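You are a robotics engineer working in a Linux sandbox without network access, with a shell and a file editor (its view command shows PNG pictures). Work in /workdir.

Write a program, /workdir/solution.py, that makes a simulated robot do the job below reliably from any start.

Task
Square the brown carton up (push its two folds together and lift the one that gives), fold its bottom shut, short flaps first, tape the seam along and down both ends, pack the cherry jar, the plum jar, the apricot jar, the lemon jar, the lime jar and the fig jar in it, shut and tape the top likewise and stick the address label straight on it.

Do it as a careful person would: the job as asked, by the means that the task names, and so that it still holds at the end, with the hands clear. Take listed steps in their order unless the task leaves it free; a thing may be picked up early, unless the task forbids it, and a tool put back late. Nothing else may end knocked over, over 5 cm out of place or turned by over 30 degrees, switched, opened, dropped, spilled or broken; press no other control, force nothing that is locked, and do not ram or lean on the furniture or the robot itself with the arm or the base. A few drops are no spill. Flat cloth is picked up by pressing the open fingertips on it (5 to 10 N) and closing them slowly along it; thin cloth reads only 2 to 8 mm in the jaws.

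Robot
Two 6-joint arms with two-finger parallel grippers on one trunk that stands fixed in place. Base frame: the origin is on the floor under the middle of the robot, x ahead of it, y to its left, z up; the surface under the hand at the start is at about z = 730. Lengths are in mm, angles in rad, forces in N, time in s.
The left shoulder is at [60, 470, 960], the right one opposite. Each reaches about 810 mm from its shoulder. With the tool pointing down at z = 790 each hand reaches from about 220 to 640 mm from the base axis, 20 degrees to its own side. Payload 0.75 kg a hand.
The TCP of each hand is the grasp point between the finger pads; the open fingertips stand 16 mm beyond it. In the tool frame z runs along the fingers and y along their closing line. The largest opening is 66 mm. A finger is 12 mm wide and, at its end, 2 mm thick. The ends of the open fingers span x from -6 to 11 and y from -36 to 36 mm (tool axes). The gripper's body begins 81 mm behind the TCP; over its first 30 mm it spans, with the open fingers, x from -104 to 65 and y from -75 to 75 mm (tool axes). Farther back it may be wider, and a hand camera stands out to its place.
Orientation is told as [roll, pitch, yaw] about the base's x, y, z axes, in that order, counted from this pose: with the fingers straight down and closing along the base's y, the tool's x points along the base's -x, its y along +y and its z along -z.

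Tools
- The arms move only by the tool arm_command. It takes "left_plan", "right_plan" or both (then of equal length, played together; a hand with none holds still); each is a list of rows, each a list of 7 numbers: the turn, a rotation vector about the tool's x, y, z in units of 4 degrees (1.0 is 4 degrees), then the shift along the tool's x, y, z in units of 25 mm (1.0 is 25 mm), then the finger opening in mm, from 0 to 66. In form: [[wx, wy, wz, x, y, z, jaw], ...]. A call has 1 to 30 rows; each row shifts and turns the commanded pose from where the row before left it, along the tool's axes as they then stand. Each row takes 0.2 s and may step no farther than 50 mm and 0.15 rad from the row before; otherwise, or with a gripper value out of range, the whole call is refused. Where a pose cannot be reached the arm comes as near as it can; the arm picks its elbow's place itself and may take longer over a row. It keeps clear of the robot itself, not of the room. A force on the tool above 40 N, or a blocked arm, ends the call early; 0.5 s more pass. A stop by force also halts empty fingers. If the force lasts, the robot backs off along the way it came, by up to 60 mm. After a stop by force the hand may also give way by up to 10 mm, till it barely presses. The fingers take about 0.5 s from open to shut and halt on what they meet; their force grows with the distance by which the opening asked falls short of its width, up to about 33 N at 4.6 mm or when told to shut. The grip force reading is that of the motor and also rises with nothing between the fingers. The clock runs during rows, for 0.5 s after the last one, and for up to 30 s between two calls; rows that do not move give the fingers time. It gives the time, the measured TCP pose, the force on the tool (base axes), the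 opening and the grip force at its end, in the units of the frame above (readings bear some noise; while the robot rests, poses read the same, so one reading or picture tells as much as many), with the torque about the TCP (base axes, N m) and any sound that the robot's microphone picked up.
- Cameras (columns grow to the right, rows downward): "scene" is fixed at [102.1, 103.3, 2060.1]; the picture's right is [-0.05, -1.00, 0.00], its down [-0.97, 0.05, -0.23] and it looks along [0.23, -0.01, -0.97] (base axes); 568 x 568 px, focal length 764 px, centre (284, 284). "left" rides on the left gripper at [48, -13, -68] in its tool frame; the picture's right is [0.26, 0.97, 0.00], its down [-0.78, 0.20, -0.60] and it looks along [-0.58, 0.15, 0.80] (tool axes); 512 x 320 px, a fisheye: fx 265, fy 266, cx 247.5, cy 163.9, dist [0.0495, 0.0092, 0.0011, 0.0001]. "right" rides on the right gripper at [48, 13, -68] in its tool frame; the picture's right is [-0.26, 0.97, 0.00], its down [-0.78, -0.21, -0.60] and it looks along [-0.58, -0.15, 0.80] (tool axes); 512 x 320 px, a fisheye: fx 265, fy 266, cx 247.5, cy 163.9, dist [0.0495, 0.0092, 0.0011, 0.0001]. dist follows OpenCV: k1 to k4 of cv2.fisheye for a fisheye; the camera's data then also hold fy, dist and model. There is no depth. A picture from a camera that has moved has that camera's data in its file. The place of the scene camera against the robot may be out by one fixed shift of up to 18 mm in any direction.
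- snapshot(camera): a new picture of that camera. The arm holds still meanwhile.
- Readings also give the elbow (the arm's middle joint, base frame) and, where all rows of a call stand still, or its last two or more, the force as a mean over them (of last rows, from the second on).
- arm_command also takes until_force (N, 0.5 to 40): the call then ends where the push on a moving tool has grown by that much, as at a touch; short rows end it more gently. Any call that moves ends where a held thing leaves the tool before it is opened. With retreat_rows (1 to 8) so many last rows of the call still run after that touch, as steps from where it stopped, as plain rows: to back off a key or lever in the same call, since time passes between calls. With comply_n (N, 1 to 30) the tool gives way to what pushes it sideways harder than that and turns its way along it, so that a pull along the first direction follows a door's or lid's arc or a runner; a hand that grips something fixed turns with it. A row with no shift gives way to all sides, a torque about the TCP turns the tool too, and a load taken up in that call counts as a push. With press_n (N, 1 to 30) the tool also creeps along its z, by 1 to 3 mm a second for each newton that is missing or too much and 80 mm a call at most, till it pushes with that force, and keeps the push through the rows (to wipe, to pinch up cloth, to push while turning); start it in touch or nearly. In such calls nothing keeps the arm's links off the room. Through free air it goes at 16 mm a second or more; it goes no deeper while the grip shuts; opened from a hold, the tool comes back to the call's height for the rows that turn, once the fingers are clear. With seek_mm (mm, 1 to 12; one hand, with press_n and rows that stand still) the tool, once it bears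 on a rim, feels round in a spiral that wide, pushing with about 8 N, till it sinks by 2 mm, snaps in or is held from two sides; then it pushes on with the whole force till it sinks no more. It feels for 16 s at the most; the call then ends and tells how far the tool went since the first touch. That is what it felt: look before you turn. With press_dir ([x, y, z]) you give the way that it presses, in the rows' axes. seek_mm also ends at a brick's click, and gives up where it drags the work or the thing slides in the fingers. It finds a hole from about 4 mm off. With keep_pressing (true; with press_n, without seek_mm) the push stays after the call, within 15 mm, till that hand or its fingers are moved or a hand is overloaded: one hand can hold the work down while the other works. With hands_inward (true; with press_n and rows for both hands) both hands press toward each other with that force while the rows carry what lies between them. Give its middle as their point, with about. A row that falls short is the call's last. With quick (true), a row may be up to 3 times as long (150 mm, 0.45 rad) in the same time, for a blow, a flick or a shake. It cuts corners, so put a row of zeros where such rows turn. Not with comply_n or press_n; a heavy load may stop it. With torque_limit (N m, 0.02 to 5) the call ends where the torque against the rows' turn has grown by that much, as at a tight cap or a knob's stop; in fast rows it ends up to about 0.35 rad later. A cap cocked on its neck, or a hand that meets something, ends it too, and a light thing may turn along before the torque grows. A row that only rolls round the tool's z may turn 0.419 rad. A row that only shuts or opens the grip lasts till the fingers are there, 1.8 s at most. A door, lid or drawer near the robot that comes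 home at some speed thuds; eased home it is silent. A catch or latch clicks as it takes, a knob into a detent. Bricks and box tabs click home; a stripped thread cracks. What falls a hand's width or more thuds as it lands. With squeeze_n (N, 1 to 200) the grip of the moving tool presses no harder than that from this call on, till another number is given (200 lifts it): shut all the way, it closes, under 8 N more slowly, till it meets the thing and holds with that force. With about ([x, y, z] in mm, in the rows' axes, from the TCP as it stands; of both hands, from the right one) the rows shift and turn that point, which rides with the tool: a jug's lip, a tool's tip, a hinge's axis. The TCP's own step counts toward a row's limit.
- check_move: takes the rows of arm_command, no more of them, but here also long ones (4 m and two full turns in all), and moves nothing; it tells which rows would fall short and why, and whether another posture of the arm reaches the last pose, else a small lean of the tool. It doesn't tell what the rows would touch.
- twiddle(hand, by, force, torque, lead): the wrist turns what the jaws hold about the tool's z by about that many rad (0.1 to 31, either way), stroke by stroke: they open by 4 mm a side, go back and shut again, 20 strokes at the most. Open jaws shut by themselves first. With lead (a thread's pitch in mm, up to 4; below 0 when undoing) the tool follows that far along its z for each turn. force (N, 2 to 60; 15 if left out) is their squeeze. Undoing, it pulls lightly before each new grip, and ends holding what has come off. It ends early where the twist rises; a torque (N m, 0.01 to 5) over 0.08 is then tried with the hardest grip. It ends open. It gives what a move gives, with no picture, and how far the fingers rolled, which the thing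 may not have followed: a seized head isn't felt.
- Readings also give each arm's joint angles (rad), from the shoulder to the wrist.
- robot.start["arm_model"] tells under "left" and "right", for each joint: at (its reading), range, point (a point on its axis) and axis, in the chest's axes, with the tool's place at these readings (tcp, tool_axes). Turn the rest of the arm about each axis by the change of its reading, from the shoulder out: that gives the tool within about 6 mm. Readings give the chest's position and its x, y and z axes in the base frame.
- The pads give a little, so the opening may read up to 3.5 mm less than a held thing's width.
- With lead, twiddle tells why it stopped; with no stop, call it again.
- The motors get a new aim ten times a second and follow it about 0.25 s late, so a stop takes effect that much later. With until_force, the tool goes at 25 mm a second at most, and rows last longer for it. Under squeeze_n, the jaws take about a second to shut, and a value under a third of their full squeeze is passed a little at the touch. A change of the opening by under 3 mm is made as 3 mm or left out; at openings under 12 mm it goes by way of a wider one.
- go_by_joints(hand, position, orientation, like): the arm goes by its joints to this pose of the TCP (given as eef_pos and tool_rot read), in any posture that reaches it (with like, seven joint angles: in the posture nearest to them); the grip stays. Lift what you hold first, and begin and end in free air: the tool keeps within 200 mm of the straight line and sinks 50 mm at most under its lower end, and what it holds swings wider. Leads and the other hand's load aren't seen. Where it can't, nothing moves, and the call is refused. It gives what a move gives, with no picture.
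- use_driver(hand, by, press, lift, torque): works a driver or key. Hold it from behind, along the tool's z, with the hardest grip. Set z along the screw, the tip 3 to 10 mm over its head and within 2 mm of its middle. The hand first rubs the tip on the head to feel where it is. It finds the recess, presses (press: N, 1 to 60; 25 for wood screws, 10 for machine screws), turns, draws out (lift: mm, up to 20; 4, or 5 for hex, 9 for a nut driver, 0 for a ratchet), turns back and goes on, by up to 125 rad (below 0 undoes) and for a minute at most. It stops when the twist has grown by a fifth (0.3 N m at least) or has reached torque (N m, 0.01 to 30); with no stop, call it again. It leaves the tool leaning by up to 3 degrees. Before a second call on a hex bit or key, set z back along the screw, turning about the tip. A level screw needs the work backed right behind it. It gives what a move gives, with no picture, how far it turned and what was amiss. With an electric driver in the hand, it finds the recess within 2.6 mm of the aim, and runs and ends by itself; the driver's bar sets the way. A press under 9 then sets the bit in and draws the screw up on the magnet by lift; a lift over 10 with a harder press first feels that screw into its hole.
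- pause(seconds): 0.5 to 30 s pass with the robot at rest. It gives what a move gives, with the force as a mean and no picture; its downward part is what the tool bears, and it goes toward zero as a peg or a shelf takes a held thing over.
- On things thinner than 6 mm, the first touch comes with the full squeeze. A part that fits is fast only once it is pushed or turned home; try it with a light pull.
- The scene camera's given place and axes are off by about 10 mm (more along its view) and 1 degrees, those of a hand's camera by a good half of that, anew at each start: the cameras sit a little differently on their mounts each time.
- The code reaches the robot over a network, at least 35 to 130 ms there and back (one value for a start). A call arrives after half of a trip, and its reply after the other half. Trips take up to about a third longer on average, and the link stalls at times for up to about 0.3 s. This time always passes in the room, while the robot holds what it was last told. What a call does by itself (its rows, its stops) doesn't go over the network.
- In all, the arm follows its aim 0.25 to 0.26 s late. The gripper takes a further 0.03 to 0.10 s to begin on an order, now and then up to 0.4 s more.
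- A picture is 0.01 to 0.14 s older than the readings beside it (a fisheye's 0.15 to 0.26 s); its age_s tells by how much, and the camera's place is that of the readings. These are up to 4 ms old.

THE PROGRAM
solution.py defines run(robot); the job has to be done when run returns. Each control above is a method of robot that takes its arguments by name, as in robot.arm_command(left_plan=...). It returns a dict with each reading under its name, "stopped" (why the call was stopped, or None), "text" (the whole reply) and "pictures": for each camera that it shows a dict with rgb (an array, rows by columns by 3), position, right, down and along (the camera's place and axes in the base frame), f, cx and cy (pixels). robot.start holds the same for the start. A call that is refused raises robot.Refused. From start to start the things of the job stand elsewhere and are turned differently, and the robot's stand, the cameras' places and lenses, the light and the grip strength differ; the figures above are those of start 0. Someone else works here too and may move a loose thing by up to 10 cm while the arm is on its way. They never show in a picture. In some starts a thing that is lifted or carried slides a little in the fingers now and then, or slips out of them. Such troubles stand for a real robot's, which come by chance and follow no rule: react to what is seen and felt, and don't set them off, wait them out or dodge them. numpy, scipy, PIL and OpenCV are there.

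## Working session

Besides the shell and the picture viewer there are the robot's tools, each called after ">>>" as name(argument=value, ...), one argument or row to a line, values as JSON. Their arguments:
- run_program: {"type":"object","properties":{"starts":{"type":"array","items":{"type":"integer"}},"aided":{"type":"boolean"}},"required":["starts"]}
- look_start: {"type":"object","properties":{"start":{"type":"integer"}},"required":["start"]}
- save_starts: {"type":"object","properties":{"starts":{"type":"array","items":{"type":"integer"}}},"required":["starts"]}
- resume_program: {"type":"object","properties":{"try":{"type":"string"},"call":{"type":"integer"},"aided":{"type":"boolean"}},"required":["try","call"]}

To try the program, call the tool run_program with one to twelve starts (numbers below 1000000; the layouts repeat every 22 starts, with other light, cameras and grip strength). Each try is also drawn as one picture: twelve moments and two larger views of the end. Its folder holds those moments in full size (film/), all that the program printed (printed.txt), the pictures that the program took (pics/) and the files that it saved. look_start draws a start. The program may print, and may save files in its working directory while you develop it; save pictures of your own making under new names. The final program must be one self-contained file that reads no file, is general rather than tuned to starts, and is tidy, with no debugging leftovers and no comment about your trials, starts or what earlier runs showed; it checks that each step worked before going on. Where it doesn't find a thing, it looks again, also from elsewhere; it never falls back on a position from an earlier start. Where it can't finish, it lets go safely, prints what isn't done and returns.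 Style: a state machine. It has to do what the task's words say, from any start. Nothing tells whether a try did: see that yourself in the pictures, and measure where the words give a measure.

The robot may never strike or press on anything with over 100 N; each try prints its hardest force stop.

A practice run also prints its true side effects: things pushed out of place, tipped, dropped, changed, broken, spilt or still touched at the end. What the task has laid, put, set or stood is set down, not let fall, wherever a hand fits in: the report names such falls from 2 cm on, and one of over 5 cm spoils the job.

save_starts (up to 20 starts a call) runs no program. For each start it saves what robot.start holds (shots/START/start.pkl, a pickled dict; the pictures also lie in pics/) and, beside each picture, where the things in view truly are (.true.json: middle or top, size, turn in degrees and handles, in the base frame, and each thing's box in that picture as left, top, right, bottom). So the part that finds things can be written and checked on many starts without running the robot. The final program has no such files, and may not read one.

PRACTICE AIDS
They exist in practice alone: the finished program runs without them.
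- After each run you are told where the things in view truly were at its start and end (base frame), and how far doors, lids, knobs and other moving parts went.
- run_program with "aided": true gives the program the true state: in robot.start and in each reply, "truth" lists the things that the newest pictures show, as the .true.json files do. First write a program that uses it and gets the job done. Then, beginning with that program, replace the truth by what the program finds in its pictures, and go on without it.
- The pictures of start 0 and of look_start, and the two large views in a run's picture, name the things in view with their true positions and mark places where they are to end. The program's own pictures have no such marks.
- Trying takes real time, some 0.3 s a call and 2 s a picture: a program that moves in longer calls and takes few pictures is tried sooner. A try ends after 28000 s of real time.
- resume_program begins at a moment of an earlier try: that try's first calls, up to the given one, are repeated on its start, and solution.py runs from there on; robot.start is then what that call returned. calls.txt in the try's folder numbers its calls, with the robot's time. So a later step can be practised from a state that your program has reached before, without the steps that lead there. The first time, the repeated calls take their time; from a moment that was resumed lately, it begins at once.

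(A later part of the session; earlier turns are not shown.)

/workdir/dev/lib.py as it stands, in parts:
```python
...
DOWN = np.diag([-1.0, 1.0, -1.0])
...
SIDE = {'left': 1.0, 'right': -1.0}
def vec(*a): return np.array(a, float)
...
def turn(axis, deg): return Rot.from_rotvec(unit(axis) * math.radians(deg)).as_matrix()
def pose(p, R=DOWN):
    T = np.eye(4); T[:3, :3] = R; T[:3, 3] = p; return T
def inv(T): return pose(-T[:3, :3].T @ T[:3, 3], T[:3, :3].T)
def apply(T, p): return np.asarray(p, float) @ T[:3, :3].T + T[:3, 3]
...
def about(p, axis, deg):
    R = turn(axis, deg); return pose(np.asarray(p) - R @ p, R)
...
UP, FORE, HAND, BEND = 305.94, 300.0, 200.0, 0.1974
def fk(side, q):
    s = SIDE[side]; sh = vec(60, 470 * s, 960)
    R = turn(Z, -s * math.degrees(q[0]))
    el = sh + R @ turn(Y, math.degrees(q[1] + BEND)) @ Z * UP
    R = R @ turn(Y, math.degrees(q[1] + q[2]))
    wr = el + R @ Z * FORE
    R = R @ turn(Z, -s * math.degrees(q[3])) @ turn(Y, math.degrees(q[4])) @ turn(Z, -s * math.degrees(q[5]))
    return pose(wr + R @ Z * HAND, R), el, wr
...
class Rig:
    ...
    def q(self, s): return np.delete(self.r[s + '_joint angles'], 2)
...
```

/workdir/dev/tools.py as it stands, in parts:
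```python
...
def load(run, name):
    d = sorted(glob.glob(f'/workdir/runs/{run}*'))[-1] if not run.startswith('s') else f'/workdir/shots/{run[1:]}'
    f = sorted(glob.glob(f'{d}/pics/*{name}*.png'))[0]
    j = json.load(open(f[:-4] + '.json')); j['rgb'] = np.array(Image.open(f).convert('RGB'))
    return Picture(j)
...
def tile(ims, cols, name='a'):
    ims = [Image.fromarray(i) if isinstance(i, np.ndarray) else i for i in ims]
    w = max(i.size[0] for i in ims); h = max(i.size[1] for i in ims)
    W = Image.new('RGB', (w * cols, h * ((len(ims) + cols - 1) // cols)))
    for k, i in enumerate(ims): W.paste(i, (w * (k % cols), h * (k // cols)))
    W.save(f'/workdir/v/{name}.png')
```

```bash
cd /workdir; cat dev/box.py dev/gun.py dev/tools.py dev/mk.sh; cat dev/e26.py
```

```text
from scipy.optimize import least_squares
def box_points(th):
    t = math.radians(th); d = vec(-math.cos(t), math.sin(t), 0) * 73
    u = vec(105, 0, 0)
    P = {'brown carton': -d + vec(0, 0, 0), 'back wall': d, 'left wall': u, 'right wall': -u}
    for e, s in (('bottom', -1), ('top', 1)):
        P[f'front {e} flap'] = -d + Z * 56 * s; P[f'back {e} flap'] = d + Z * 56 * s
        P[f'left {e} flap'] = u + Z * 52 * s; P[f'right {e} flap'] = -u + Z * 52 * s
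    return P
def box_true(g, guess=None):
    t = g.truth; th = getattr(g, 'th', 90.0)
    for k in ('left wall', 'right wall'):
        if k in t: th = t[k]['now']
    if 'back wall' in t: th = 180 - t['back wall']['now']
    g.th = th; P = box_points(th); A = []; B = []
    for k, p in P.items():
        if k in t: A.append(p); B.append(t[k]['pivot'] if 'flap' in k else t[k]['centre'])
    if 'inside' in t: A.append(-vec(-math.cos(math.radians(th)), math.sin(math.radians(th)), 0) * 73 + vec(0, 75, -50)); B.append(t['inside']['top'])
    A = np.array(A); B = np.array(B)
    if len(A) < 3: return getattr(g, 'C', None)
    R = Rot.align_vectors(B - B.mean(0), A - A.mean(0))[0].as_matrix()
    g.C = pose(B.mean(0) - R @ A.mean(0), R); return g.C
def blog(g, tag, sides='left right'):
    g.log(tag, sides, parts=False); C = box_true(g)
    fl = ' '.join(''.join(w[0] for w in k.replace('back', 'k').split()[:-1]) + f"={v['now']:.0f}" for k, v in sorted(g.truth.items()) if 'flap' in k)
    if C is not None: print('      C', np.round(C[:3, 3]).astype(int).tolist(), 'u', np.round(C[:3, 0], 2).tolist(), 'w', np.round(C[:3, 2], 2).tolist(), 'th %.0f' % g.th, fl)
def clamp_poses(c, u, swing, half, lean=47):
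    out = []
    for s in (1, -1):
        z = -s * u * math.sin(math.radians(lean)) - Z * math.cos(math.radians(lean))
        R = turn(u, swing) @ aim(z, -s * np.cross(u, Z))
        out.append(tip(c + s * u * half, R))
    return out
def stroke(g, c0, u0, c1, u1, top, sq=9):
    L, R = clamp_poses(c0, u0, -33, 105 + 25)
    g.move(left=shifted(L, 110 * Z), right=shifted(R, 110 * Z), jaw=60)
    g.move(left=L, right=R, mm=25, hold=1); blog(g, 'beside')
    L, R = clamp_poses(c0, u0, -33, 105 - sq); g.move(left=L, right=R, mm=8, hold=2); blog(g, 'squeezed')
    g.snap('scene')
    P = []
    for t in np.linspace(0, 1, 13)[1:]:
        c = c0 + (c1 - c0) * t; c[2] = np.interp(t, [0, .25, .75, 1], [c0[2], top, top, c1[2] + 15])
        P.append(clamp_poses(c, unit(u0 + (u1 - u0) * t), -33 + 90 * t, 105 - sq))
    for a in (0, 4, 8):
        g.move(left=[p[0] for p in P[a:a + 4]], right=[p[1] for p in P[a:a + 4]], mm=15, rad=0.07); blog(g, 'turn')
    L, R = clamp_poses(c1 - 8 * Z, u1, 57, 105 - sq); g.move(left=L, right=R, mm=8, hold=1); blog(g, 'down')
    L, R = clamp_poses(c1, u1, 57, 105 + 30); g.move(left=L, right=R, mm=8, hold=1); blog(g, 'open'); g.snap('scene')
def dense(path, mm=30, rad=0.1):
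    out = [path[0]]
    for B in path[1:]:
        A = out[-1]; d, a = gap(A, B); k = max(1, math.ceil(max(d / mm, a / rad)))
        out += [blend(A, B, (j + 1) / k) for j in range(k)]
    return out
def goto(g, side, path):
    q, m = follow(side, g.q(side), dense([g.cmd[side]] + path))
    if m > 0.1: return g.move(**{side: path[0]})
    best = max((ik(side, path[0], f) for f in (False, True)), key=lambda q: -9 if q is None else min(margin(q), follow(side, q, dense(path))[1]))
    print('  by joints', side, np.round(best, 2), round(follow(side, best, dense(path))[1], 2))
    return g.joints(side, path[0], like=best)
def up_frame(C):
    a = unit(C[:3, 0] * [1, 1, 0]); a = a if a[1] > 0 else -a
    return pose(C[:3, 3] + 56 * Z, np.column_stack([a, np.cross(Z, a), Z]))
def flap_tip(F, n, half, dz, ang, r=55, lean=45, side=0):
    t = math.radians(ang); l = math.radians(lean)
    p = F[:3, 3] + n * (half - r * math.sin(t)) + Z * (dz + r * math.cos(t)) + side * np.cross(Z, n)
    return tip(p, aim(-n * math.sin(l) - Z * math.cos(l), np.cross(Z, n) * -1))
def edge_tip(F, n, half, dz, ang, r, z, side=0, roll=0):
    t = math.radians(ang)
    p = F[:3, 3] + n * (half - r * math.sin(t)) + Z * (dz + r * math.cos(t)) + side * np.cross(Z, n)
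    return tip(p, aim(z, -np.cross(Z, n)) @ turn(Z, roll))
def leaning(d, deg): return unit(d) * math.sin(math.radians(deg)) - Z * math.cos(math.radians(deg))
from scipy.optimize import least_squares
ROLLER = vec(141.5, -50.5, 0)
def gun_true(t, guess):
    c = np.array(t['centre']); h = np.array(t['handles'][0])
    def res(w):
        R = guess @ Rot.from_rotvec(w).as_matrix()
        yaw = math.radians(t['yaw'])
        return [*(R @ vec(-93.4, -18.3, 0) - (h - c)), 100 * (math.acos(np.clip(R[2, 2], -1, 1)) - math.radians(t['tilt'])), 100 * (R[1, 0] * math.cos(yaw) - R[0, 0] * math.sin(yaw)), *(w * 0.5)]
    R = guess @ Rot.from_rotvec(least_squares(res, np.full(3, 1e-3)).x).as_matrix()
    return pose(c + R @ ROLLER, R)
def gun_up(h, t=Y):
    h = math.radians(h); x = -(t * math.cos(h) + Z * math.sin(h)); z = np.cross(Z, t)
    return np.column_stack([x, np.cross(z, x), z])
def gunlog(g, tag, sides='left', parts=False):
    g.log(tag, sides, parts=parts)
    t = g.truth.get('red tape gun')
    if t:
        G = gun_true(t, g.at('left')[:3, :3] @ DOWN); H = inv(g.at('left')) @ G; g.G = G; g.H = H
        print('      roller', np.round(G[:3, 3]).astype(int).tolist(), 'h %.0f' % math.degrees(math.atan2(-G[2, 0], -G[1, 0])), 'axis', np.round(G[:3, 2], 2).tolist(), 'in tool', np.round(H[:3, 3]).astype(int).tolist(), np.round(np.degrees(rotvec(H[:3, :3] @ DOWN))).astype(int).tolist(), 'M', g.r['left_moment'])
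def gun_to(g, G, **kw):
    return g.move(left=G @ inv(g.H), **kw)
def both(g, tag):
    t = g.truth.get('red tape gun'); C = box_true(g); F = up_frame(C); A = g.at('left')
    s = f"[{g.r['time']:.0f}] {tag} F{np.round(F[:3,:3].T @ g.force('left')).astype(int).tolist()} g{g.r['left_finger_gap']:.0f} RF{np.round(g.force('right')).astype(int).tolist()}"
    if t:
        g.G = gun_true(t, A[:3, :3] @ DOWN); g.H = inv(A) @ g.G; B = inv(F) @ g.G
        s += f" roller {np.round(B[:3,3]).astype(int).tolist()} h{math.degrees(math.atan2(-B[2,0],-B[0,0])):.0f} ax{np.round(B[:3,2],2).tolist()}"
    fl = ' '.join(''.join(w[0] for w in k.replace('back', 'k').split()[:-1]) + f"={v['now']:.0f}" for k, v in sorted(g.truth.items()) if ('bottom flap' in k or 'top flap' in k) and v['now'] > 10)
    print(s, 'C', np.round(C[:3, 3]).astype(int).tolist(), 'yaw %.0f' % math.degrees(math.atan2(F[1, 0], F[0, 0])), fl, [k for k in g.truth if 'tape' in k and 'gun' not in k])
import sys, json, glob, os
sys.path.insert(0, '/workdir/dev')
from lib import *
from PIL import Image, ImageDraw
def load(run, name):
    d = sorted(glob.glob(f'/workdir/runs/{run}*'))[-1] if not run.startswith('s') else f'/workdir/shots/{run[1:]}'
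    f = sorted(glob.glob(f'{d}/pics/*{name}*.png'))[0]
    j = json.load(open(f[:-4] + '.json')); j['rgb'] = np.array(Image.open(f).convert('RGB'))
    return Picture(j)
def plan(p, x0, x1, y0, y1, z, s=3, grid=20, F=np.eye(4)):
    xs = np.arange(x0, x1, 1 / s); ys = np.arange(y1, y0, -1 / s)
    P = np.stack([*np.meshgrid(xs, ys), np.full((len(ys), len(xs)), z)], -1)
    im = Image.fromarray(p.sample(apply(F, P))).point(lambda v: 255 * (v / 255) ** 0.65); d = ImageDraw.Draw(im)
    for x in range(int(np.ceil(x0 / grid) * grid), x1, grid):
        for y in range(int(np.ceil(y0 / grid) * grid), y1, grid):
            d.ellipse([(x - x0) * s - 1, (y1 - y) * s - 1, (x - x0) * s + 1, (y1 - y) * s + 1], fill=(0, 255, 255))
        d.text(((x - x0) * s - 8, 0), str(x), fill=(0, 0, 255))
    for y in range(int(np.ceil(y0 / grid) * grid), y1, grid): d.text((0, (y1 - y) * s - 5), str(y), fill=(0, 0, 255))
    return im
def tile(ims, cols, name='a'):
    ims = [Image.fromarray(i) if isinstance(i, np.ndarray) else i for i in ims]
    w = max(i.size[0] for i in ims); h = max(i.size[1] for i in ims)
    W = Image.new('RGB', (w * cols, h * ((len(ims) + cols - 1) // cols)))
    for k, i in enumerate(ims): W.paste(i, (w * (k % cols), h * (k // cols)))
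    W.save(f'/workdir/v/{name}.png')
#!/bin/bash
cd /workdir; cat dev/lib.py "$@" > solution.py; python3 -m py_compile solution.py
def run(robot):
    g = Rig(robot); g.move(left=pose([250, 330, 1050]), right=pose([250, -330, 1050])); g.snap('scene')
    jars = {k: t for k, t in g.truth.items() if k.endswith('jar')}; out = []
    rng = np.random.default_rng(1)
    for s in SIDE:
        k = min(jars, key=lambda k: abs(np.linalg.norm(vec(*jars[k]['centre'][:2]) - vec(60, 470 * SIDE[s])) - 400)); p = vec(*jars.pop(k)['centre'])
        d = unit((p - vec(60, 470 * SIDE[s], 0)) * [1, 1, 0]); R = aim(leaning(d, 25), np.cross(Z, d))
        T = pose(p + 8 * Z, R)
        goto(g, s, [shifted(T, 100 * Z), T]); g.move(**{s: T}, mm=20, hold=1); g.grip(s, 0, hold=3); g.move(**{s: shifted(T, 200 * Z)}); g.snap(s)
        print(s, k, p, g.r[s + '_finger_gap'])
        n = 0
        while n < 22:
            z = leaning(turn(Z, rng.uniform(-180, 180)) @ X, rng.uniform(0, 70))
            P = pose([rng.uniform(280, 480), SIDE[s] * rng.uniform(-80, 250), rng.uniform(900, 1020)], aim(z, np.cross(Z, X)) @ turn(Z, rng.uniform(-170, 170)))
            q = [ik(s, P, f) for f in (0, 1)]; q = [x for x in q if margin(x) > 0.2 and fk(s, x)[1][1] < 500]
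            if not q: continue
            try: g.joints(s, P, like=q[rng.integers(len(q))])
            except robot.Refused: continue
            n += 1
            if k not in g.truth: g.snap(s)
            if k in g.truth: out.append((s, g.q(s), g.at(s), g.truth[k], g.r[s + '_force']))
        g.joints(s, pose([250, 330 * SIDE[s], 1050]))
    pickle.dump((out, robot.start['arm_model']), open('cal.pkl', 'wb')); print(len(out), out[0][3])
```

```bash
cd /workdir; python3 -c "
import pickle,numpy as np
np.set_printoptions(precision=3,suppress=True,linewidth=150)
out,m=pickle.load(open('runs/039_start0/cal.pkl','rb'))
print(len(out)); print(out[0]); print(out[1][3]); print(m)
"; cat shots/0/pics/000_scene.true.json | head -c 2500; cat shots/0/pics/000_left.json; nproc
```

```text
44
('left', array([ 1.311,  0.093,  2.426, -1.438,  1.129,  2.843]), array([[ -0.348,  -0.244,   0.905, 308.5  ],
       [ -0.417,   0.905,   0.084, 233.5  ],
       [ -0.84 ,  -0.348,  -0.416, 926.2  ],
       [  0.   ,   0.   ,   0.   ,   1.   ]]), {'name': 'cherry jar', 'centre': [313.0, 237.0, 923.0], 'size': [48.0, 48.0, 46.0], 'yaw': 120.0, 'tilt': 43, 'foot_top_z': [883.0, 963.0]}, [2.0, -5.8, -4.8])
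{'name': 'cherry jar', 'centre': [405.0, 203.0, 959.0], 'size': [48.0, 48.0, 46.0], 'yaw': -175.0, 'tilt': 25, 'foot_top_z': [927.0, 992.0]}
{'left': {'at': [0.76306, 0.35971, 0.0, 1.41127, 0.00157, 1.38265, 0.76114], 'range': [[-3.05433, 3.05433], [-1.81514, 1.22173], [0.0, 0.0], [0.03491, 3.10669], [-3.05433, 3.05433], [-1.8326, 2.19911], [-3.05433, 3.05433]], 'point': [[60.0, 470.0, -48.0], [60.0, 470.0, 0.0], [60.0, 470.0, 0.0], [176.6, 358.5, 259.8], [318.3, 223.0, 220.1], [389.1, 155.3, 200.2], [388.1, 156.1, 95.5]], 'axis': [[0.0, 0.0, -1.0], [0.6911, 0.7227, 0.0], [0.0, 0.0, 0.0], [0.6911, 0.7227, 0.0], [-0.7083, 0.6773, 0.1989], [0.6909, 0.7229, -0.0015], [0.0097, -0.0073, 0.9999]], 'slides': [False, False, False, False, False, False, False], 'tcp': [387.2, 156.8, 0.5], 'tool_axes': [[-1.0, 0.0008, 0.009], [0.0008, 1.0, 0.0073], [-0.0089, 0.0073, -0.9999]]}, 'right': {'at': [0.89064, 0.21223, 0.0, 1.33465, -0.00017, 1.60623, 0.8875], 'range': [[-3.05433, 3.05433], [-1.81514, 1.22173], [0.0, 0.0], [0.03491, 3.10669], [-3.05433, 3.05433], [-1.8326, 2.19911], [-3.05433, 3.05433]], 'point': [[60.0, -470.0, -48.1], [60.0, -470.0, 0.0], [60.0, -470.0, 0.0], [136.3, -375.6, 280.7], [262.1, -220.2, 285.5], [325.0, -142.4, 287.9], [324.2, -143.4, 183.2]], 'axis': [[0.0, 0.0, 1.0], [-0.7775, 0.6289, 0.0], [0.0, 0.0, 0.0], [-0.7775, 0.6289, 0.0], [0.6287, 0.7773, 0.024], [-0.7775, 0.6289, -0.0002], [-0.0071, -0.0091, -0.9999]], 'slides': [False, False, False, False, False, False, False], 'tcp': [323.6, -144.3, 88.2], 'tool_axes': [[-1.0, -0.0024, 0.0064], [-0.0024, 1.0, -0.009], [-0.0063, -0.0091, -0.9999]]}}
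{"time_s": 0.0, "things": [{"name": "cherry jar", "centre": [352.0, -91.0, 753.0], "size": [48.0, 48.0, 46.0], "yaw": 42.0, "tilt": 0, "foot_top_z": [730.0, 776.0], "box": [379, 291, 410, 323]}, {"name": "brown carton inside", "top": [357.0, 255.0, 808.0], "size": [198.0, 138.0], "yaw": -90.0}, {"name": "plum jar", "centre": [296.0, -181.0, 753.0], "size": [48.0, 48.0, 46.0], "yaw": 144.0, "tilt": 0, "foot_top_z": [730.0, 776.0], "box": [434, 321, 467, 352]}, {"name": "apricot jar", "centre": [512.0, -121.0, 753.0], "size": [48.0, 48.0, 46.0], "yaw": -179.0, "tilt": 0, "foot_top_z": [730.0, 776.0], "box": [388, 201, 418, 234]}, {"name": "lemon jar", "centre": [577.0, 97.0, 753.0], "size": [48.0, 48.0, 46.0], "yaw": -28.0, "tilt": 0, "foot_top_z": [730.0, 776.0], "box": [264, 173, 291, 206]}, {"name": "lime jar", "centre": [504.0, -38.0, 753.0], "size": [48.0, 48.0, 46.0], "yaw": -81.0, "tilt": 0, "foot_top_z": [730.0, 776.0], "box": [342, 208, 371, 241]}, {"name": "fig jar", "centre": [438.0, -191.0, 753.0], "size": [48.0, 48.0, 46.0], "yaw": 176.0, "tilt": 0, "foot_top_z": [730.0, 776.0], "box": [440, 247, 463, 264]}, {"name": "address label", "centre": [624.0, -114.0, 805.0], "size": [76.0, 114.0, 0.0], "yaw": -76.0, "tilt": 0, "foot_top_z": [804.0, 806.0], "box": [366, 111, 429, 182]}, {"name": "brown carton back wall", "centre": [406.0, 105.0, 741.0], "moves": "turns", "axis": [-1.0, 0.0, 0.0], "pivot": [406.0, 0.0, 739.0], "now": 178.0, "shut_open": [90.0, 0.0], "box": [218, 250, 342, 320]}, {"name": "brown carton back bottom flap", "centre": [312.0, 105.0, 741.0], "handles": [[282.0, 72.0, 741.0]], "moves": "turns", "axis": [0.0, -1.0, 0.0], "pivot": [350.0, 105.0, 741.0], "now": 0.0, "shut_open": [90.0, 0.0], "box": [221, 313, 342, 363]}, {"name": "brown carton right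 wall", "centre": [406.0, 75.0, 734.0], "moves": "turns", "axis": [-1.0, 0.0, 0.0], "pivot": [406.0, 150.0, 733.0], "now": 2.0, "shut_open": [90.0, 0.0]}, {"name": "brown carton right bottom flap", "centre": [316.0, 75.0, 734.0], "handles": [[286.0, 99.0, 734.0]], "moves": "turns", "axis": [0.0, 1.0, -0.03], "pivot": [354.0, 75.0, 734.0], "now": -0.0, "shut_open": [90.0, 0.0]}, {"name": "brown carton back top flap", "centre": [500.0, 105.0, 741.0], "handles": [[530.0, 105.0, 741.0]], "moves": "turns", "axis": [0.0, 1.0, 0.0], "pivot": [462.0, 105.0, 741.0], "now": 0.0, "shut_open": [90.0, 0.0], "box": [251, 210, 335, 253]}, {"name": "brown carton left wall", "centre": [407.0, 285.0, 738.{"position": [339.6, 143.8, 1028.1], "right": [-0.2566, 0.9665, 0.0095], "down": [0.7812, 0.2017, 0.5907], "along": [0.569, 0.1591, -0.8069], "f": 265.0, "cx": 247.5, "cy": 163.9, "fy": 266.0, "dist": [0.0495, 0.0092, 0.0011, 0.0001], "model": "fisheye", "age_s": 0.207}2
```

```bash
cd /workdir; cat > dev/calfit.py <<'E'
import sys; sys.path.insert(0,'/workdir/dev')
from lib import *
from scipy.optimize import least_squares
np.set_printoptions(precision=2,suppress=True,linewidth=170)
def frames(side,q):
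    s=SIDE[side]; sh=vec(60,470*s,960)
    R=turn(Z,-s*math.degrees(q[0])); A=[(sh,-s*Z),(sh,R@Y)]
    el=sh+R@turn(Y,math.degrees(q[1]+BEND))@Z*UP; A.append((el,R@Y))
    R=R@turn(Y,math.degrees(q[1]+q[2])); wr=el+R@Z*FORE; A.append((wr,-s*R@Z))
    R=R@turn(Z,-s*math.degrees(q[3])); A.append((wr,R@Y)); R=R@turn(Y,math.degrees(q[4])); A.append((wr,-s*R@Z))
    R=R@turn(Z,-s*math.degrees(q[5]))
    return A,el,wr,pose(wr+R@Z*HAND,R)
def gtorque(side,q):
    A,el,wr,T=frames(side,q); sh=A[0][0]
    ms=[((sh+el)/2,0.8,1),((el+wr)/2,0.75,2),(apply(T,[-8,0,-120]),0.9,5)]
    return np.array([sum(m*np.dot(np.cross(p-A[j][0],-9.81*Z),A[j][1])/1000 for p,m,k in ms if k>=j) for j in range(6)])
def fit(D,s,use):
    Q=np.array([d[1] for d in D]); G=np.array([gtorque(s,q) for q in Q])
    def model(x,i):
        dq=np.radians(x[6:12])*('dq' in use)+np.radians(x[12:18])*G[i]*('sag' in use)+np.radians(x[24:30])*np.sign(G[i])*('lash' in use)+np.radians(x[30:36])*(Q[i]-Q.mean(0))*('gain' in use)
        T=D[i][2]@inv(fk(s,Q[i])[0])@fk(s,Q[i]+dq)[0]
        if 'base' in use: T=pose(x[18:21])@about(vec(60,470*SIDE[s],960),x[21:24]+1e-9,np.linalg.norm(x[21:24]))@T
        return T@pose(x[:3],Rot.from_rotvec(x[3:6]).as_matrix())
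    def res(x):
        o=[]
        for i,d in enumerate(D):
            J=model(x,i); t=d[3]; yaw=math.radians(t['yaw'])
            o+=[*(J[:3,3]-t['centre']), math.degrees(math.acos(np.clip(J[2,2],-1,1)))-t['tilt'], math.degrees(J[1,0]*math.cos(yaw)-J[0,0]*math.sin(yaw))]
        return np.r_[o,x[6:]*0.1]
    best=None
    for k in range(6):
        x=np.zeros(36); x[3:6]=Rot.from_matrix(DOWN@turn(Y,25)@turn(Z,60*k)).as_rotvec()
        r=least_squares(lambda y:res(np.r_[y,np.zeros(30)]),x[:6])
        if best is None or r.cost<best.cost: best=r
    r=least_squares(res,np.r_[best.x,np.zeros(30)]); e=r.fun[:5*len(D)].reshape(-1,5)
    return r.x,e
if __name__=='__main__':
  for st in (0,2,5):
    out,m=pickle.load(open(f'/workdir/runs/039_start{st}/cal.pkl','rb'))
    for s in SIDE:
        D=[d for d in out if d[0]==s]
        if len(D)<10 or (st==5 and s=='left'): continue
        print('start',st,s,len(D))
        for use in ([],['dq'],['dq','sag'],['dq','lash'],['dq','sag','lash'],['dq','sag','base'],['dq','sag','gain']):
            x,e=fit(D,s,use); print('  ',use,'rms',np.sqrt((e**2).mean(0)),'jar',x[:3],'dq',x[6:12],*(['sag',x[12:18]] if 'sag' in use else []),*(['lash',x[24:30]] if 'lash' in use else []),*(['base',x[18:24]] if 'base' in use else []),*(['gain',x[30:]] if 'gain' in use else []))
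E
python3 dev/calfit.py
```

```text
Still running in the background as job /tmp/bash_jobs.1000/d7abfa0bff0d (pid 3747).
```

```bash
cat /tmp/bash_jobs.1000/d7abfa0bff0d/stdout; top -bn1 | head -15
```

```text
top - 09:46:53 up  2:34,  0 users,  load average: 1.00, 0.87, 0.49
Tasks: 82 total, 2 running, 80 sleep, 0 d-sleep, 0 stopped, 0 zombie
%Cpu(s): 46.7 us,  2.2 sy,  0.0 ni, 44.4 id,  0.0 wa,  0.0 hi,  2.2 si,  4.4 st 
MiB Mem :   3984.7 total,   3764.8 free,    290.0 used,    104.7 buff/cache     
MiB Swap:      0.0 total,      0.0 free,      0.0 used.   3694.7 avail Mem 

  PID USER      PR  NI    VIRT    RES    SHR S  %CPU  %MEM     TIME+ COMMAND
 3750 agent     20   0  493320  95676  51976 R 103.9   2.3   9:37.32 python3.13
 2917 root      20   0       0      0      0 I   4.9   0.0   0:09.21 kdamond.0
    1 root      10 -10   65680  13412  10128 S   0.0   0.3   0:27.33 process_a+
    2 root      20   0       0      0      0 S   0.0   0.0   0:00.00 kthreadd
    3 root      20   0       0      0      0 S   0.0   0.0   0:00.00 pool_work+
    4 root       0 -20       0      0      0 I   0.0   0.0   0:00.00 kworker/R+
    5 root       0 -20       0      0      0 I   0.0   0.0   0:00.00 kworker/R+
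    6 root       0 -20       0      0      0 I   0.0   0.0   0:00.00 kworker/R+
```

```bash
kill -- -$(cat /tmp/bash_jobs.1000/d7abfa0bff0d/pid); cd /workdir; cat > dev/calfit.py <<'E'
import sys; sys.path.insert(0,'/workdir/dev')
from lib import *
from scipy.optimize import least_squares
np.set_printoptions(precision=2,suppress=True,linewidth=170)
def Rz(a):
    c,s=np.cos(a),np.sin(a); R=np.zeros(a.shape+(3,3)); R[...,0,0]=c;R[...,0,1]=-s;R[...,1,0]=s;R[...,1,1]=c;R[...,2,2]=1; return R
def Ry(a):
    c,s=np.cos(a),np.sin(a); R=np.zeros(a.shape+(3,3)); R[...,0,0]=c;R[...,0,2]=s;R[...,2,0]=-s;R[...,2,2]=c;R[...,1,1]=1; return R
def frames(side,q):
    s=SIDE[side]; n=len(q); sh=np.tile(vec(60,470*s,960),(n,1))
    R=Rz(-s*q[:,0]); A=[(sh,-s*R[:,:,2]),(sh,R[:,:,1])]
    el=sh+(R@Ry(q[:,1]+BEND))[:,:,2]*UP; A.append((el,R[:,:,1]))
    R=R@Ry(q[:,1]+q[:,2]); wr=el+R[:,:,2]*FORE; A.append((wr,-s*R[:,:,2]))
    R=R@Rz(-s*q[:,3]); A.append((wr,R[:,:,1])); R=R@Ry(q[:,4]); A.append((wr,-s*R[:,:,2]))
    R=R@Rz(-s*q[:,5]); T=np.tile(np.eye(4),(n,1,1)); T[:,:3,:3]=R; T[:,:3,3]=wr+R[:,:,2]*HAND
    return A,el,wr,T
def gtorque(side,q):
    A,el,wr,T=frames(side,q); sh=A[0][0]
    ms=[((sh+el)/2,0.8,1),((el+wr)/2,0.75,2),((T@vec(-8,0,-120,1))[:,:3],0.9,5)]
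    return np.array([sum(m*(np.cross(p-A[j][0],-9.81*Z)*A[j][1]).sum(1)/1000 for p,m,k in ms if k>=j) for j in range(6)]).T
def fit(D,s,use):
    Q=np.array([d[1] for d in D]); G=gtorque(s,Q); K=np.array([d[2] for d in D])@np.linalg.inv(frames(s,Q)[3])
    C=np.array([d[3]['centre'] for d in D]); yaw=np.radians([d[3]['yaw'] for d in D]); tilt=np.array([d[3]['tilt'] for d in D])
    def res(x):
        dq=np.radians(x[6:12])*('dq' in use)+np.radians(x[12:18])*G*('sag' in use)+np.radians(x[24:30])*np.tanh(G/0.05)*('lash' in use)+np.radians(x[30:36])*(Q-Q.mean(0))*('gain' in use)
        T=K@frames(s,Q+dq)[3]
        if 'base' in use: T=pose(x[18:21])@about(vec(60,470*SIDE[s],960),x[21:24]+1e-9,np.linalg.norm(x[21:24]))@T
        J=T@pose(x[:3],Rot.from_rotvec(x[3:6]).as_matrix())
        return np.r_[np.c_[J[:,:3,3]-C,np.degrees(np.arccos(np.clip(J[:,2,2],-1,1)))-tilt,np.degrees(J[:,1,0]*np.cos(yaw)-J[:,0,0]*np.sin(yaw))].ravel(),x[6:]*0.1]
    best=None
    for k in range(6):
        x=np.zeros(36); x[3:6]=Rot.from_matrix(DOWN@turn(Y,25)@turn(Z,60*k)).as_rotvec()
        r=least_squares(lambda y:res(np.r_[y,np.zeros(30)]),x[:6],max_nfev=30)
        if best is None or r.cost<best.cost: best=r
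    r=least_squares(res,np.r_[best.x,np.zeros(30)],max_nfev=30); e=r.fun[:5*len(D)].reshape(-1,5)
    return r.x,e
if __name__=='__main__':
  for st in (0,2,5):
    out,m=pickle.load(open(f'/workdir/runs/039_start{st}/cal.pkl','rb'))
    for s in SIDE:
        D=[d for d in out if d[0]==s]
        if len(D)<10 or (st==5 and s=='left'): continue
        print('start',st,s,len(D))
        for use in ([],['dq'],['dq','sag'],['dq','lash'],['dq','sag','lash'],['dq','sag','base'],['dq','sag','gain']):
            x,e=fit(D,s,use); print('  ',use,'rms',np.sqrt((e**2).mean(0)),'jar',x[:3],'dq',x[6:12],*(['sag',x[12:18]] if 'sag' in use else []),*(['lash',x[24:30]] if 'lash' in use else []),*(['base',x[18:24]] if 'base' in use else []),*(['gain',x[30:]] if 'gain' in use else []),flush=True)
E
timeout 120 python3 dev/calfit.py
```

```text
start 0 left 22
   [] rms [0.79 1.11 1.01 1.2  3.59] jar [0.54 0.3  5.83] dq [0. 0. 0. 0. 0. 0.]
   ['dq'] rms [0.43 0.48 0.74 0.92 3.5 ] jar [0.21 0.14 4.62] dq [-0.3   0.24 -0.13  0.71  0.29  0.  ]
   ['dq', 'sag'] rms [0.42 0.52 0.74 0.87 3.45] jar [0.33 0.08 4.11] dq [-0.31  0.34 -0.07  0.73  0.28  0.  ] sag [-0.   -0.   -0.02 -0.19 -0.52 16.03]
   ['dq', 'lash'] rms [0.42 0.49 0.73 0.93 3.44] jar [0.22 0.13 4.69] dq [-0.3   0.12 -0.07  0.72  0.3  -0.  ] lash [-0.    0.12 -0.07  0.03 -0.02  2.03]
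   ['dq', 'sag', 'lash'] rms [0.44 0.49 0.72 0.89 3.44] jar [0.3  0.05 4.24] dq [-0.31  0.16 -0.03  0.73  0.3   0.  ] sag [ 0.   -0.   -0.02 -0.17 -0.75  3.35] lash [-0.    0.16 -0.03  0.02  0.1   1.78]
   ['dq', 'sag', 'base'] rms [35.55 32.02 36.14 26.72 24.98] jar [-40.49   2.86 470.57] dq [ 183.05  158.95 -102.86    3.76  -69.83    5.21] sag [  0.    -4.17  18.1  118.51  50.83 192.73] base [657.66   7.33 777.89 -22.98  20.49  98.17]
   ['dq', 'sag', 'gain'] rms [0.47 0.53 0.69 0.94 2.82] jar [ 0.59 -0.12  4.47] dq [-0.28  0.58 -0.15  0.7   0.12  0.  ] sag [ 0.   -0.06  0.05 -1.06 -1.09 11.75] gain [-0.12 -0.14 -0.47 -0.85 -0.57 -1.79]
start 0 right 22
   [] rms [4.89 5.48 4.93 2.43 1.22] jar [3.47 2.65 6.06] dq [0. 0. 0. 0. 0. 0.]
   ['dq'] rms [0.95 0.7  0.67 0.49 0.33] jar [ 0.85 -0.02  7.09] dq [-1.5  -0.18  0.12  4.14  0.53  0.  ]
   ['dq', 'sag'] rms [0.91 0.64 0.58 0.48 0.3 ] jar [ 0.77 -0.01  7.79] dq [-1.52 -0.18  0.14  4.16  0.68 -0.  ] sag [-0.   -0.01 -0.04  0.72  0.32 -1.83]
   ['dq', 'lash'] rms [0.92 0.7  0.63 0.47 0.28] jar [ 0.8  -0.03  7.45] dq [-1.51 -0.11  0.04  4.16  0.58  0.  ] lash [-0.   -0.11  0.04  0.13  0.03 -0.32]
   ['dq', 'sag', 'lash'] rms [0.92 0.62 0.58 0.48 0.3 ] jar [ 0.77 -0.    7.76] dq [-1.52 -0.09  0.07  4.16  0.68  0.  ] sag [ 0.   -0.01 -0.04  0.78  0.16 -0.42] lash [-0.   -0.09  0.07 -0.03  0.04 -0.16]
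   ['dq', 'sag', 'base'] rms [36.24 33.27 35.04 21.83 22.58] jar [-32.57  16.62 103.98] dq [ 104.8   180.98 -193.74    0.99  -54.94   16.64] sag [  0.    -6.15  38.79 154.63 -18.29 245.84] base [ 283.94  -11.2  1119.05   27.65   21.87  -26.03]
   ['dq', 'sag', 'gain'] rms [0.48 0.54 0.41 0.41 0.31] jar [ 0.83 -0.02  8.62] dq [-1.53  0.88  0.64  4.21  0.52  0.  ] sag [ 0.   -0.19 -0.13 -0.52  0.23 -2.29] gain [ 0.62  0.92 -0.34 -0.46 -0.09  0.07]
start 2 left 22
   [] rms [3.75 6.4  6.02 3.07 1.7 ] jar [-2.46  0.7   7.5 ] dq [0. 0. 0. 0. 0. 0.]
   ['dq'] rms [0.95 0.69 1.19 1.17 0.66] jar [-4.03 -0.22  6.1 ] dq [-1.73 -0.33  0.92  4.45 -0.24 -0.  ]
   ['dq', 'sag'] rms [1.05 0.64 0.93 1.14 0.63] jar [-4.02 -0.33  7.1 ] dq [-1.72 -1.05  0.88  4.39 -0.45  0.  ] sag [-0.    0.06  0.07  0.59 -0.11  2.32]
   ['dq', 'lash'] rms [0.97 0.67 1.17 1.16 0.66] jar [-4.02 -0.24  6.16] dq [-1.72 -0.17  0.46  4.44 -0.23  0.  ] lash [ 0.   -0.17  0.46  0.04 -0.04  0.42]
   ['dq', 'sag', 'lash'] rms [1.04 0.65 0.91 1.12 0.61] jar [-3.99 -0.4   7.11] dq [-1.73 -0.51  0.42  4.39 -0.45  0.  ] sag [-0.    0.06  0.08  0.88 -0.63 -0.09] lash [-0.   -0.51  0.42 -0.09  0.16  0.36]
   ['dq', 'sag', 'base'] rms [35.68 31.61 35.85 19.03 25.56] jar [-38.98  11.33 464.36] dq [ -45.77  161.06 -107.02    1.54  -66.71   -2.2 ] sag [ -0.    -4.22  17.73 111.01  52.15  11.78] base [ 536.83  -65.81  737.13  -13.8   -24.04 -124.37]
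   ['dq', 'sag', 'gain'] rms [0.81 0.56 0.86 1.17 0.51] jar [-4.07 -0.37  7.57] dq [-1.73 -1.83  2.44  4.4  -0.67 -0.  ] sag [ 0.    0.14 -0.28  0.38  0.07  2.2 ] gain [ 0.26 -0.79 -0.59 -0.08 -0.21 -0.22]
start 2 right 22
   [] rms [3.77 4.74 3.78 1.66 1.09] jar [ 2.85 -0.9   6.41] dq [0. 0. 0. 0. 0. 0.]
   ['dq'] rms [0.56 0.62 0.54 0.28 1.02] jar [5.35 0.06 6.53] dq [ 1.31  0.15 -0.17 -2.73 -0.53 -0.  ]
   ['dq', 'sag'] rms [0.57 0.57 0.5  0.28 1.01] jar [5.32 0.06 6.63] dq [ 1.3   0.35  0.22 -2.7  -0.35  0.  ] sag [ 0.   -0.02 -0.15  0.08  0.4   1.99]
   ['dq', 'lash'] rms [0.58 0.59 0.53 0.28 1.01] jar [5.32 0.05 6.74] dq [ 1.3   0.06 -0.09 -2.72 -0.5  -0.  ] lash [ 0.    0.06 -0.09  0.05  0.05  0.37]
   ['dq', 'sag', 'lash'] rms [0.57 0.57 0.5  0.28 1.  ] jar [5.32 0.04 6.67] dq [ 1.3   0.17  0.13 -2.69 -0.34  0.  ] sag [-0.   -0.02 -0.16 -0.05  0.49 -1.2 ] lash [ 0.    0.17  0.13  0.06 -0.02  0.46]
   ['dq', 'sag', 'base'] rms [37.27 36.17 35.7  24.33 22.21] jar [-38.22   8.59 128.58] dq [  42.24  188.51 -196.88    6.8   -56.38    8.81] sag [  0.    -5.82  35.7  164.06  -6.04 238.56] base [ 360.03   32.86 1045.91   29.66   -1.45   46.09]
   ['dq', 'sag', 'gain'] rms [0.55 0.55 0.51 0.26 1.  ] jar [5.35 0.11 6.66] dq [ 1.3  -0.73  0.75 -2.68 -0.32 -0.  ] sag [-0.    0.14 -0.3  -0.36  0.69  3.47] gain [-0.08 -0.93 -0.13 -0.32 -0.    0.11]
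start 5 right 22
   [] rms [1.3  1.96 1.33 0.47 1.77] jar [ 0.65 -1.33  9.05] dq [0. 0. 0. 0. 0. 0.]
   ['dq'] rms [0.59 0.77 1.1  0.31 1.65] jar [ 1.11 -0.03  9.1 ] dq [-0.32  0.12 -0.23  0.06  0.59 -0.  ]
   ['dq', 'sag'] rms [0.58 0.8  0.84 0.28 1.61] jar [1.14 0.01 9.08] dq [-0.32  0.68 -0.91  0.05  0.67 -0.  ] sag [-0.   -0.07  0.18 -0.07  0.11 -9.79]
   ['dq', 'lash'] rms [0.56 0.76 1.09 0.37 1.59] jar [ 1.17 -0.05  9.34] dq [-0.32  0.04 -0.11  0.06  0.62  0.  ] lash [-0.    0.04 -0.11  0.    0.12 -1.19]
   ['dq', 'sag', 'lash'] rms [0.56 0.79 0.86 0.31 1.58] jar [ 1.19 -0.    8.96] dq [-0.32  0.36 -0.41  0.05  0.69 -0.  ] sag [ 0.   -0.07  0.15 -0.18 -0.22 -0.97] lash [ 0.    0.36 -0.41  0.01  0.1  -1.18]
   ['dq', 'sag', 'base'] rms [68.46 51.02 53.46 19.35 25.11] jar [ -4.83  14.84 316.54] dq [  13.17  133.34 -158.69  -10.65  -46.79    4.13] sag [ 0.   -4.39 32.27 79.81 27.93  1.51] base [ 644.41 -126.58 1021.41   21.38   -3.85  -12.05]
   ['dq', 'sag', 'gain'] rms [0.61 0.63 0.77 0.34 1.4 ] jar [ 1.11 -0.04  9.08] dq [-0.31  0.37 -1.58 -0.02  0.69 -0.  ] sag [-0.   -0.02  0.34  0.76 -0.24 -9.41] gain [-0.22 -0.06  0.25  0.28 -0.09  0.72]
```

```bash
cd /workdir
python3 -c "
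import sys; sys.path.insert(0,'dev')
from tools import *
ims=[]
for s in (0,7,14):
    ims+= [load('s%d'%s,'scene').rgb]
    a=np.zeros((640,512,3),np.uint8); a[:320]=load('s%d'%s,'left').rgb; a[320:]=load('s%d'%s,'right').rgb; ims.append(a)
tile([ims[i] for i in (0,2,4,1,3,5)],3)
"; python3 -c "import cv2; print(cv2.__version__, hasattr(cv2,'SIFT_create'))"
```

```text
4.12.0 True
```

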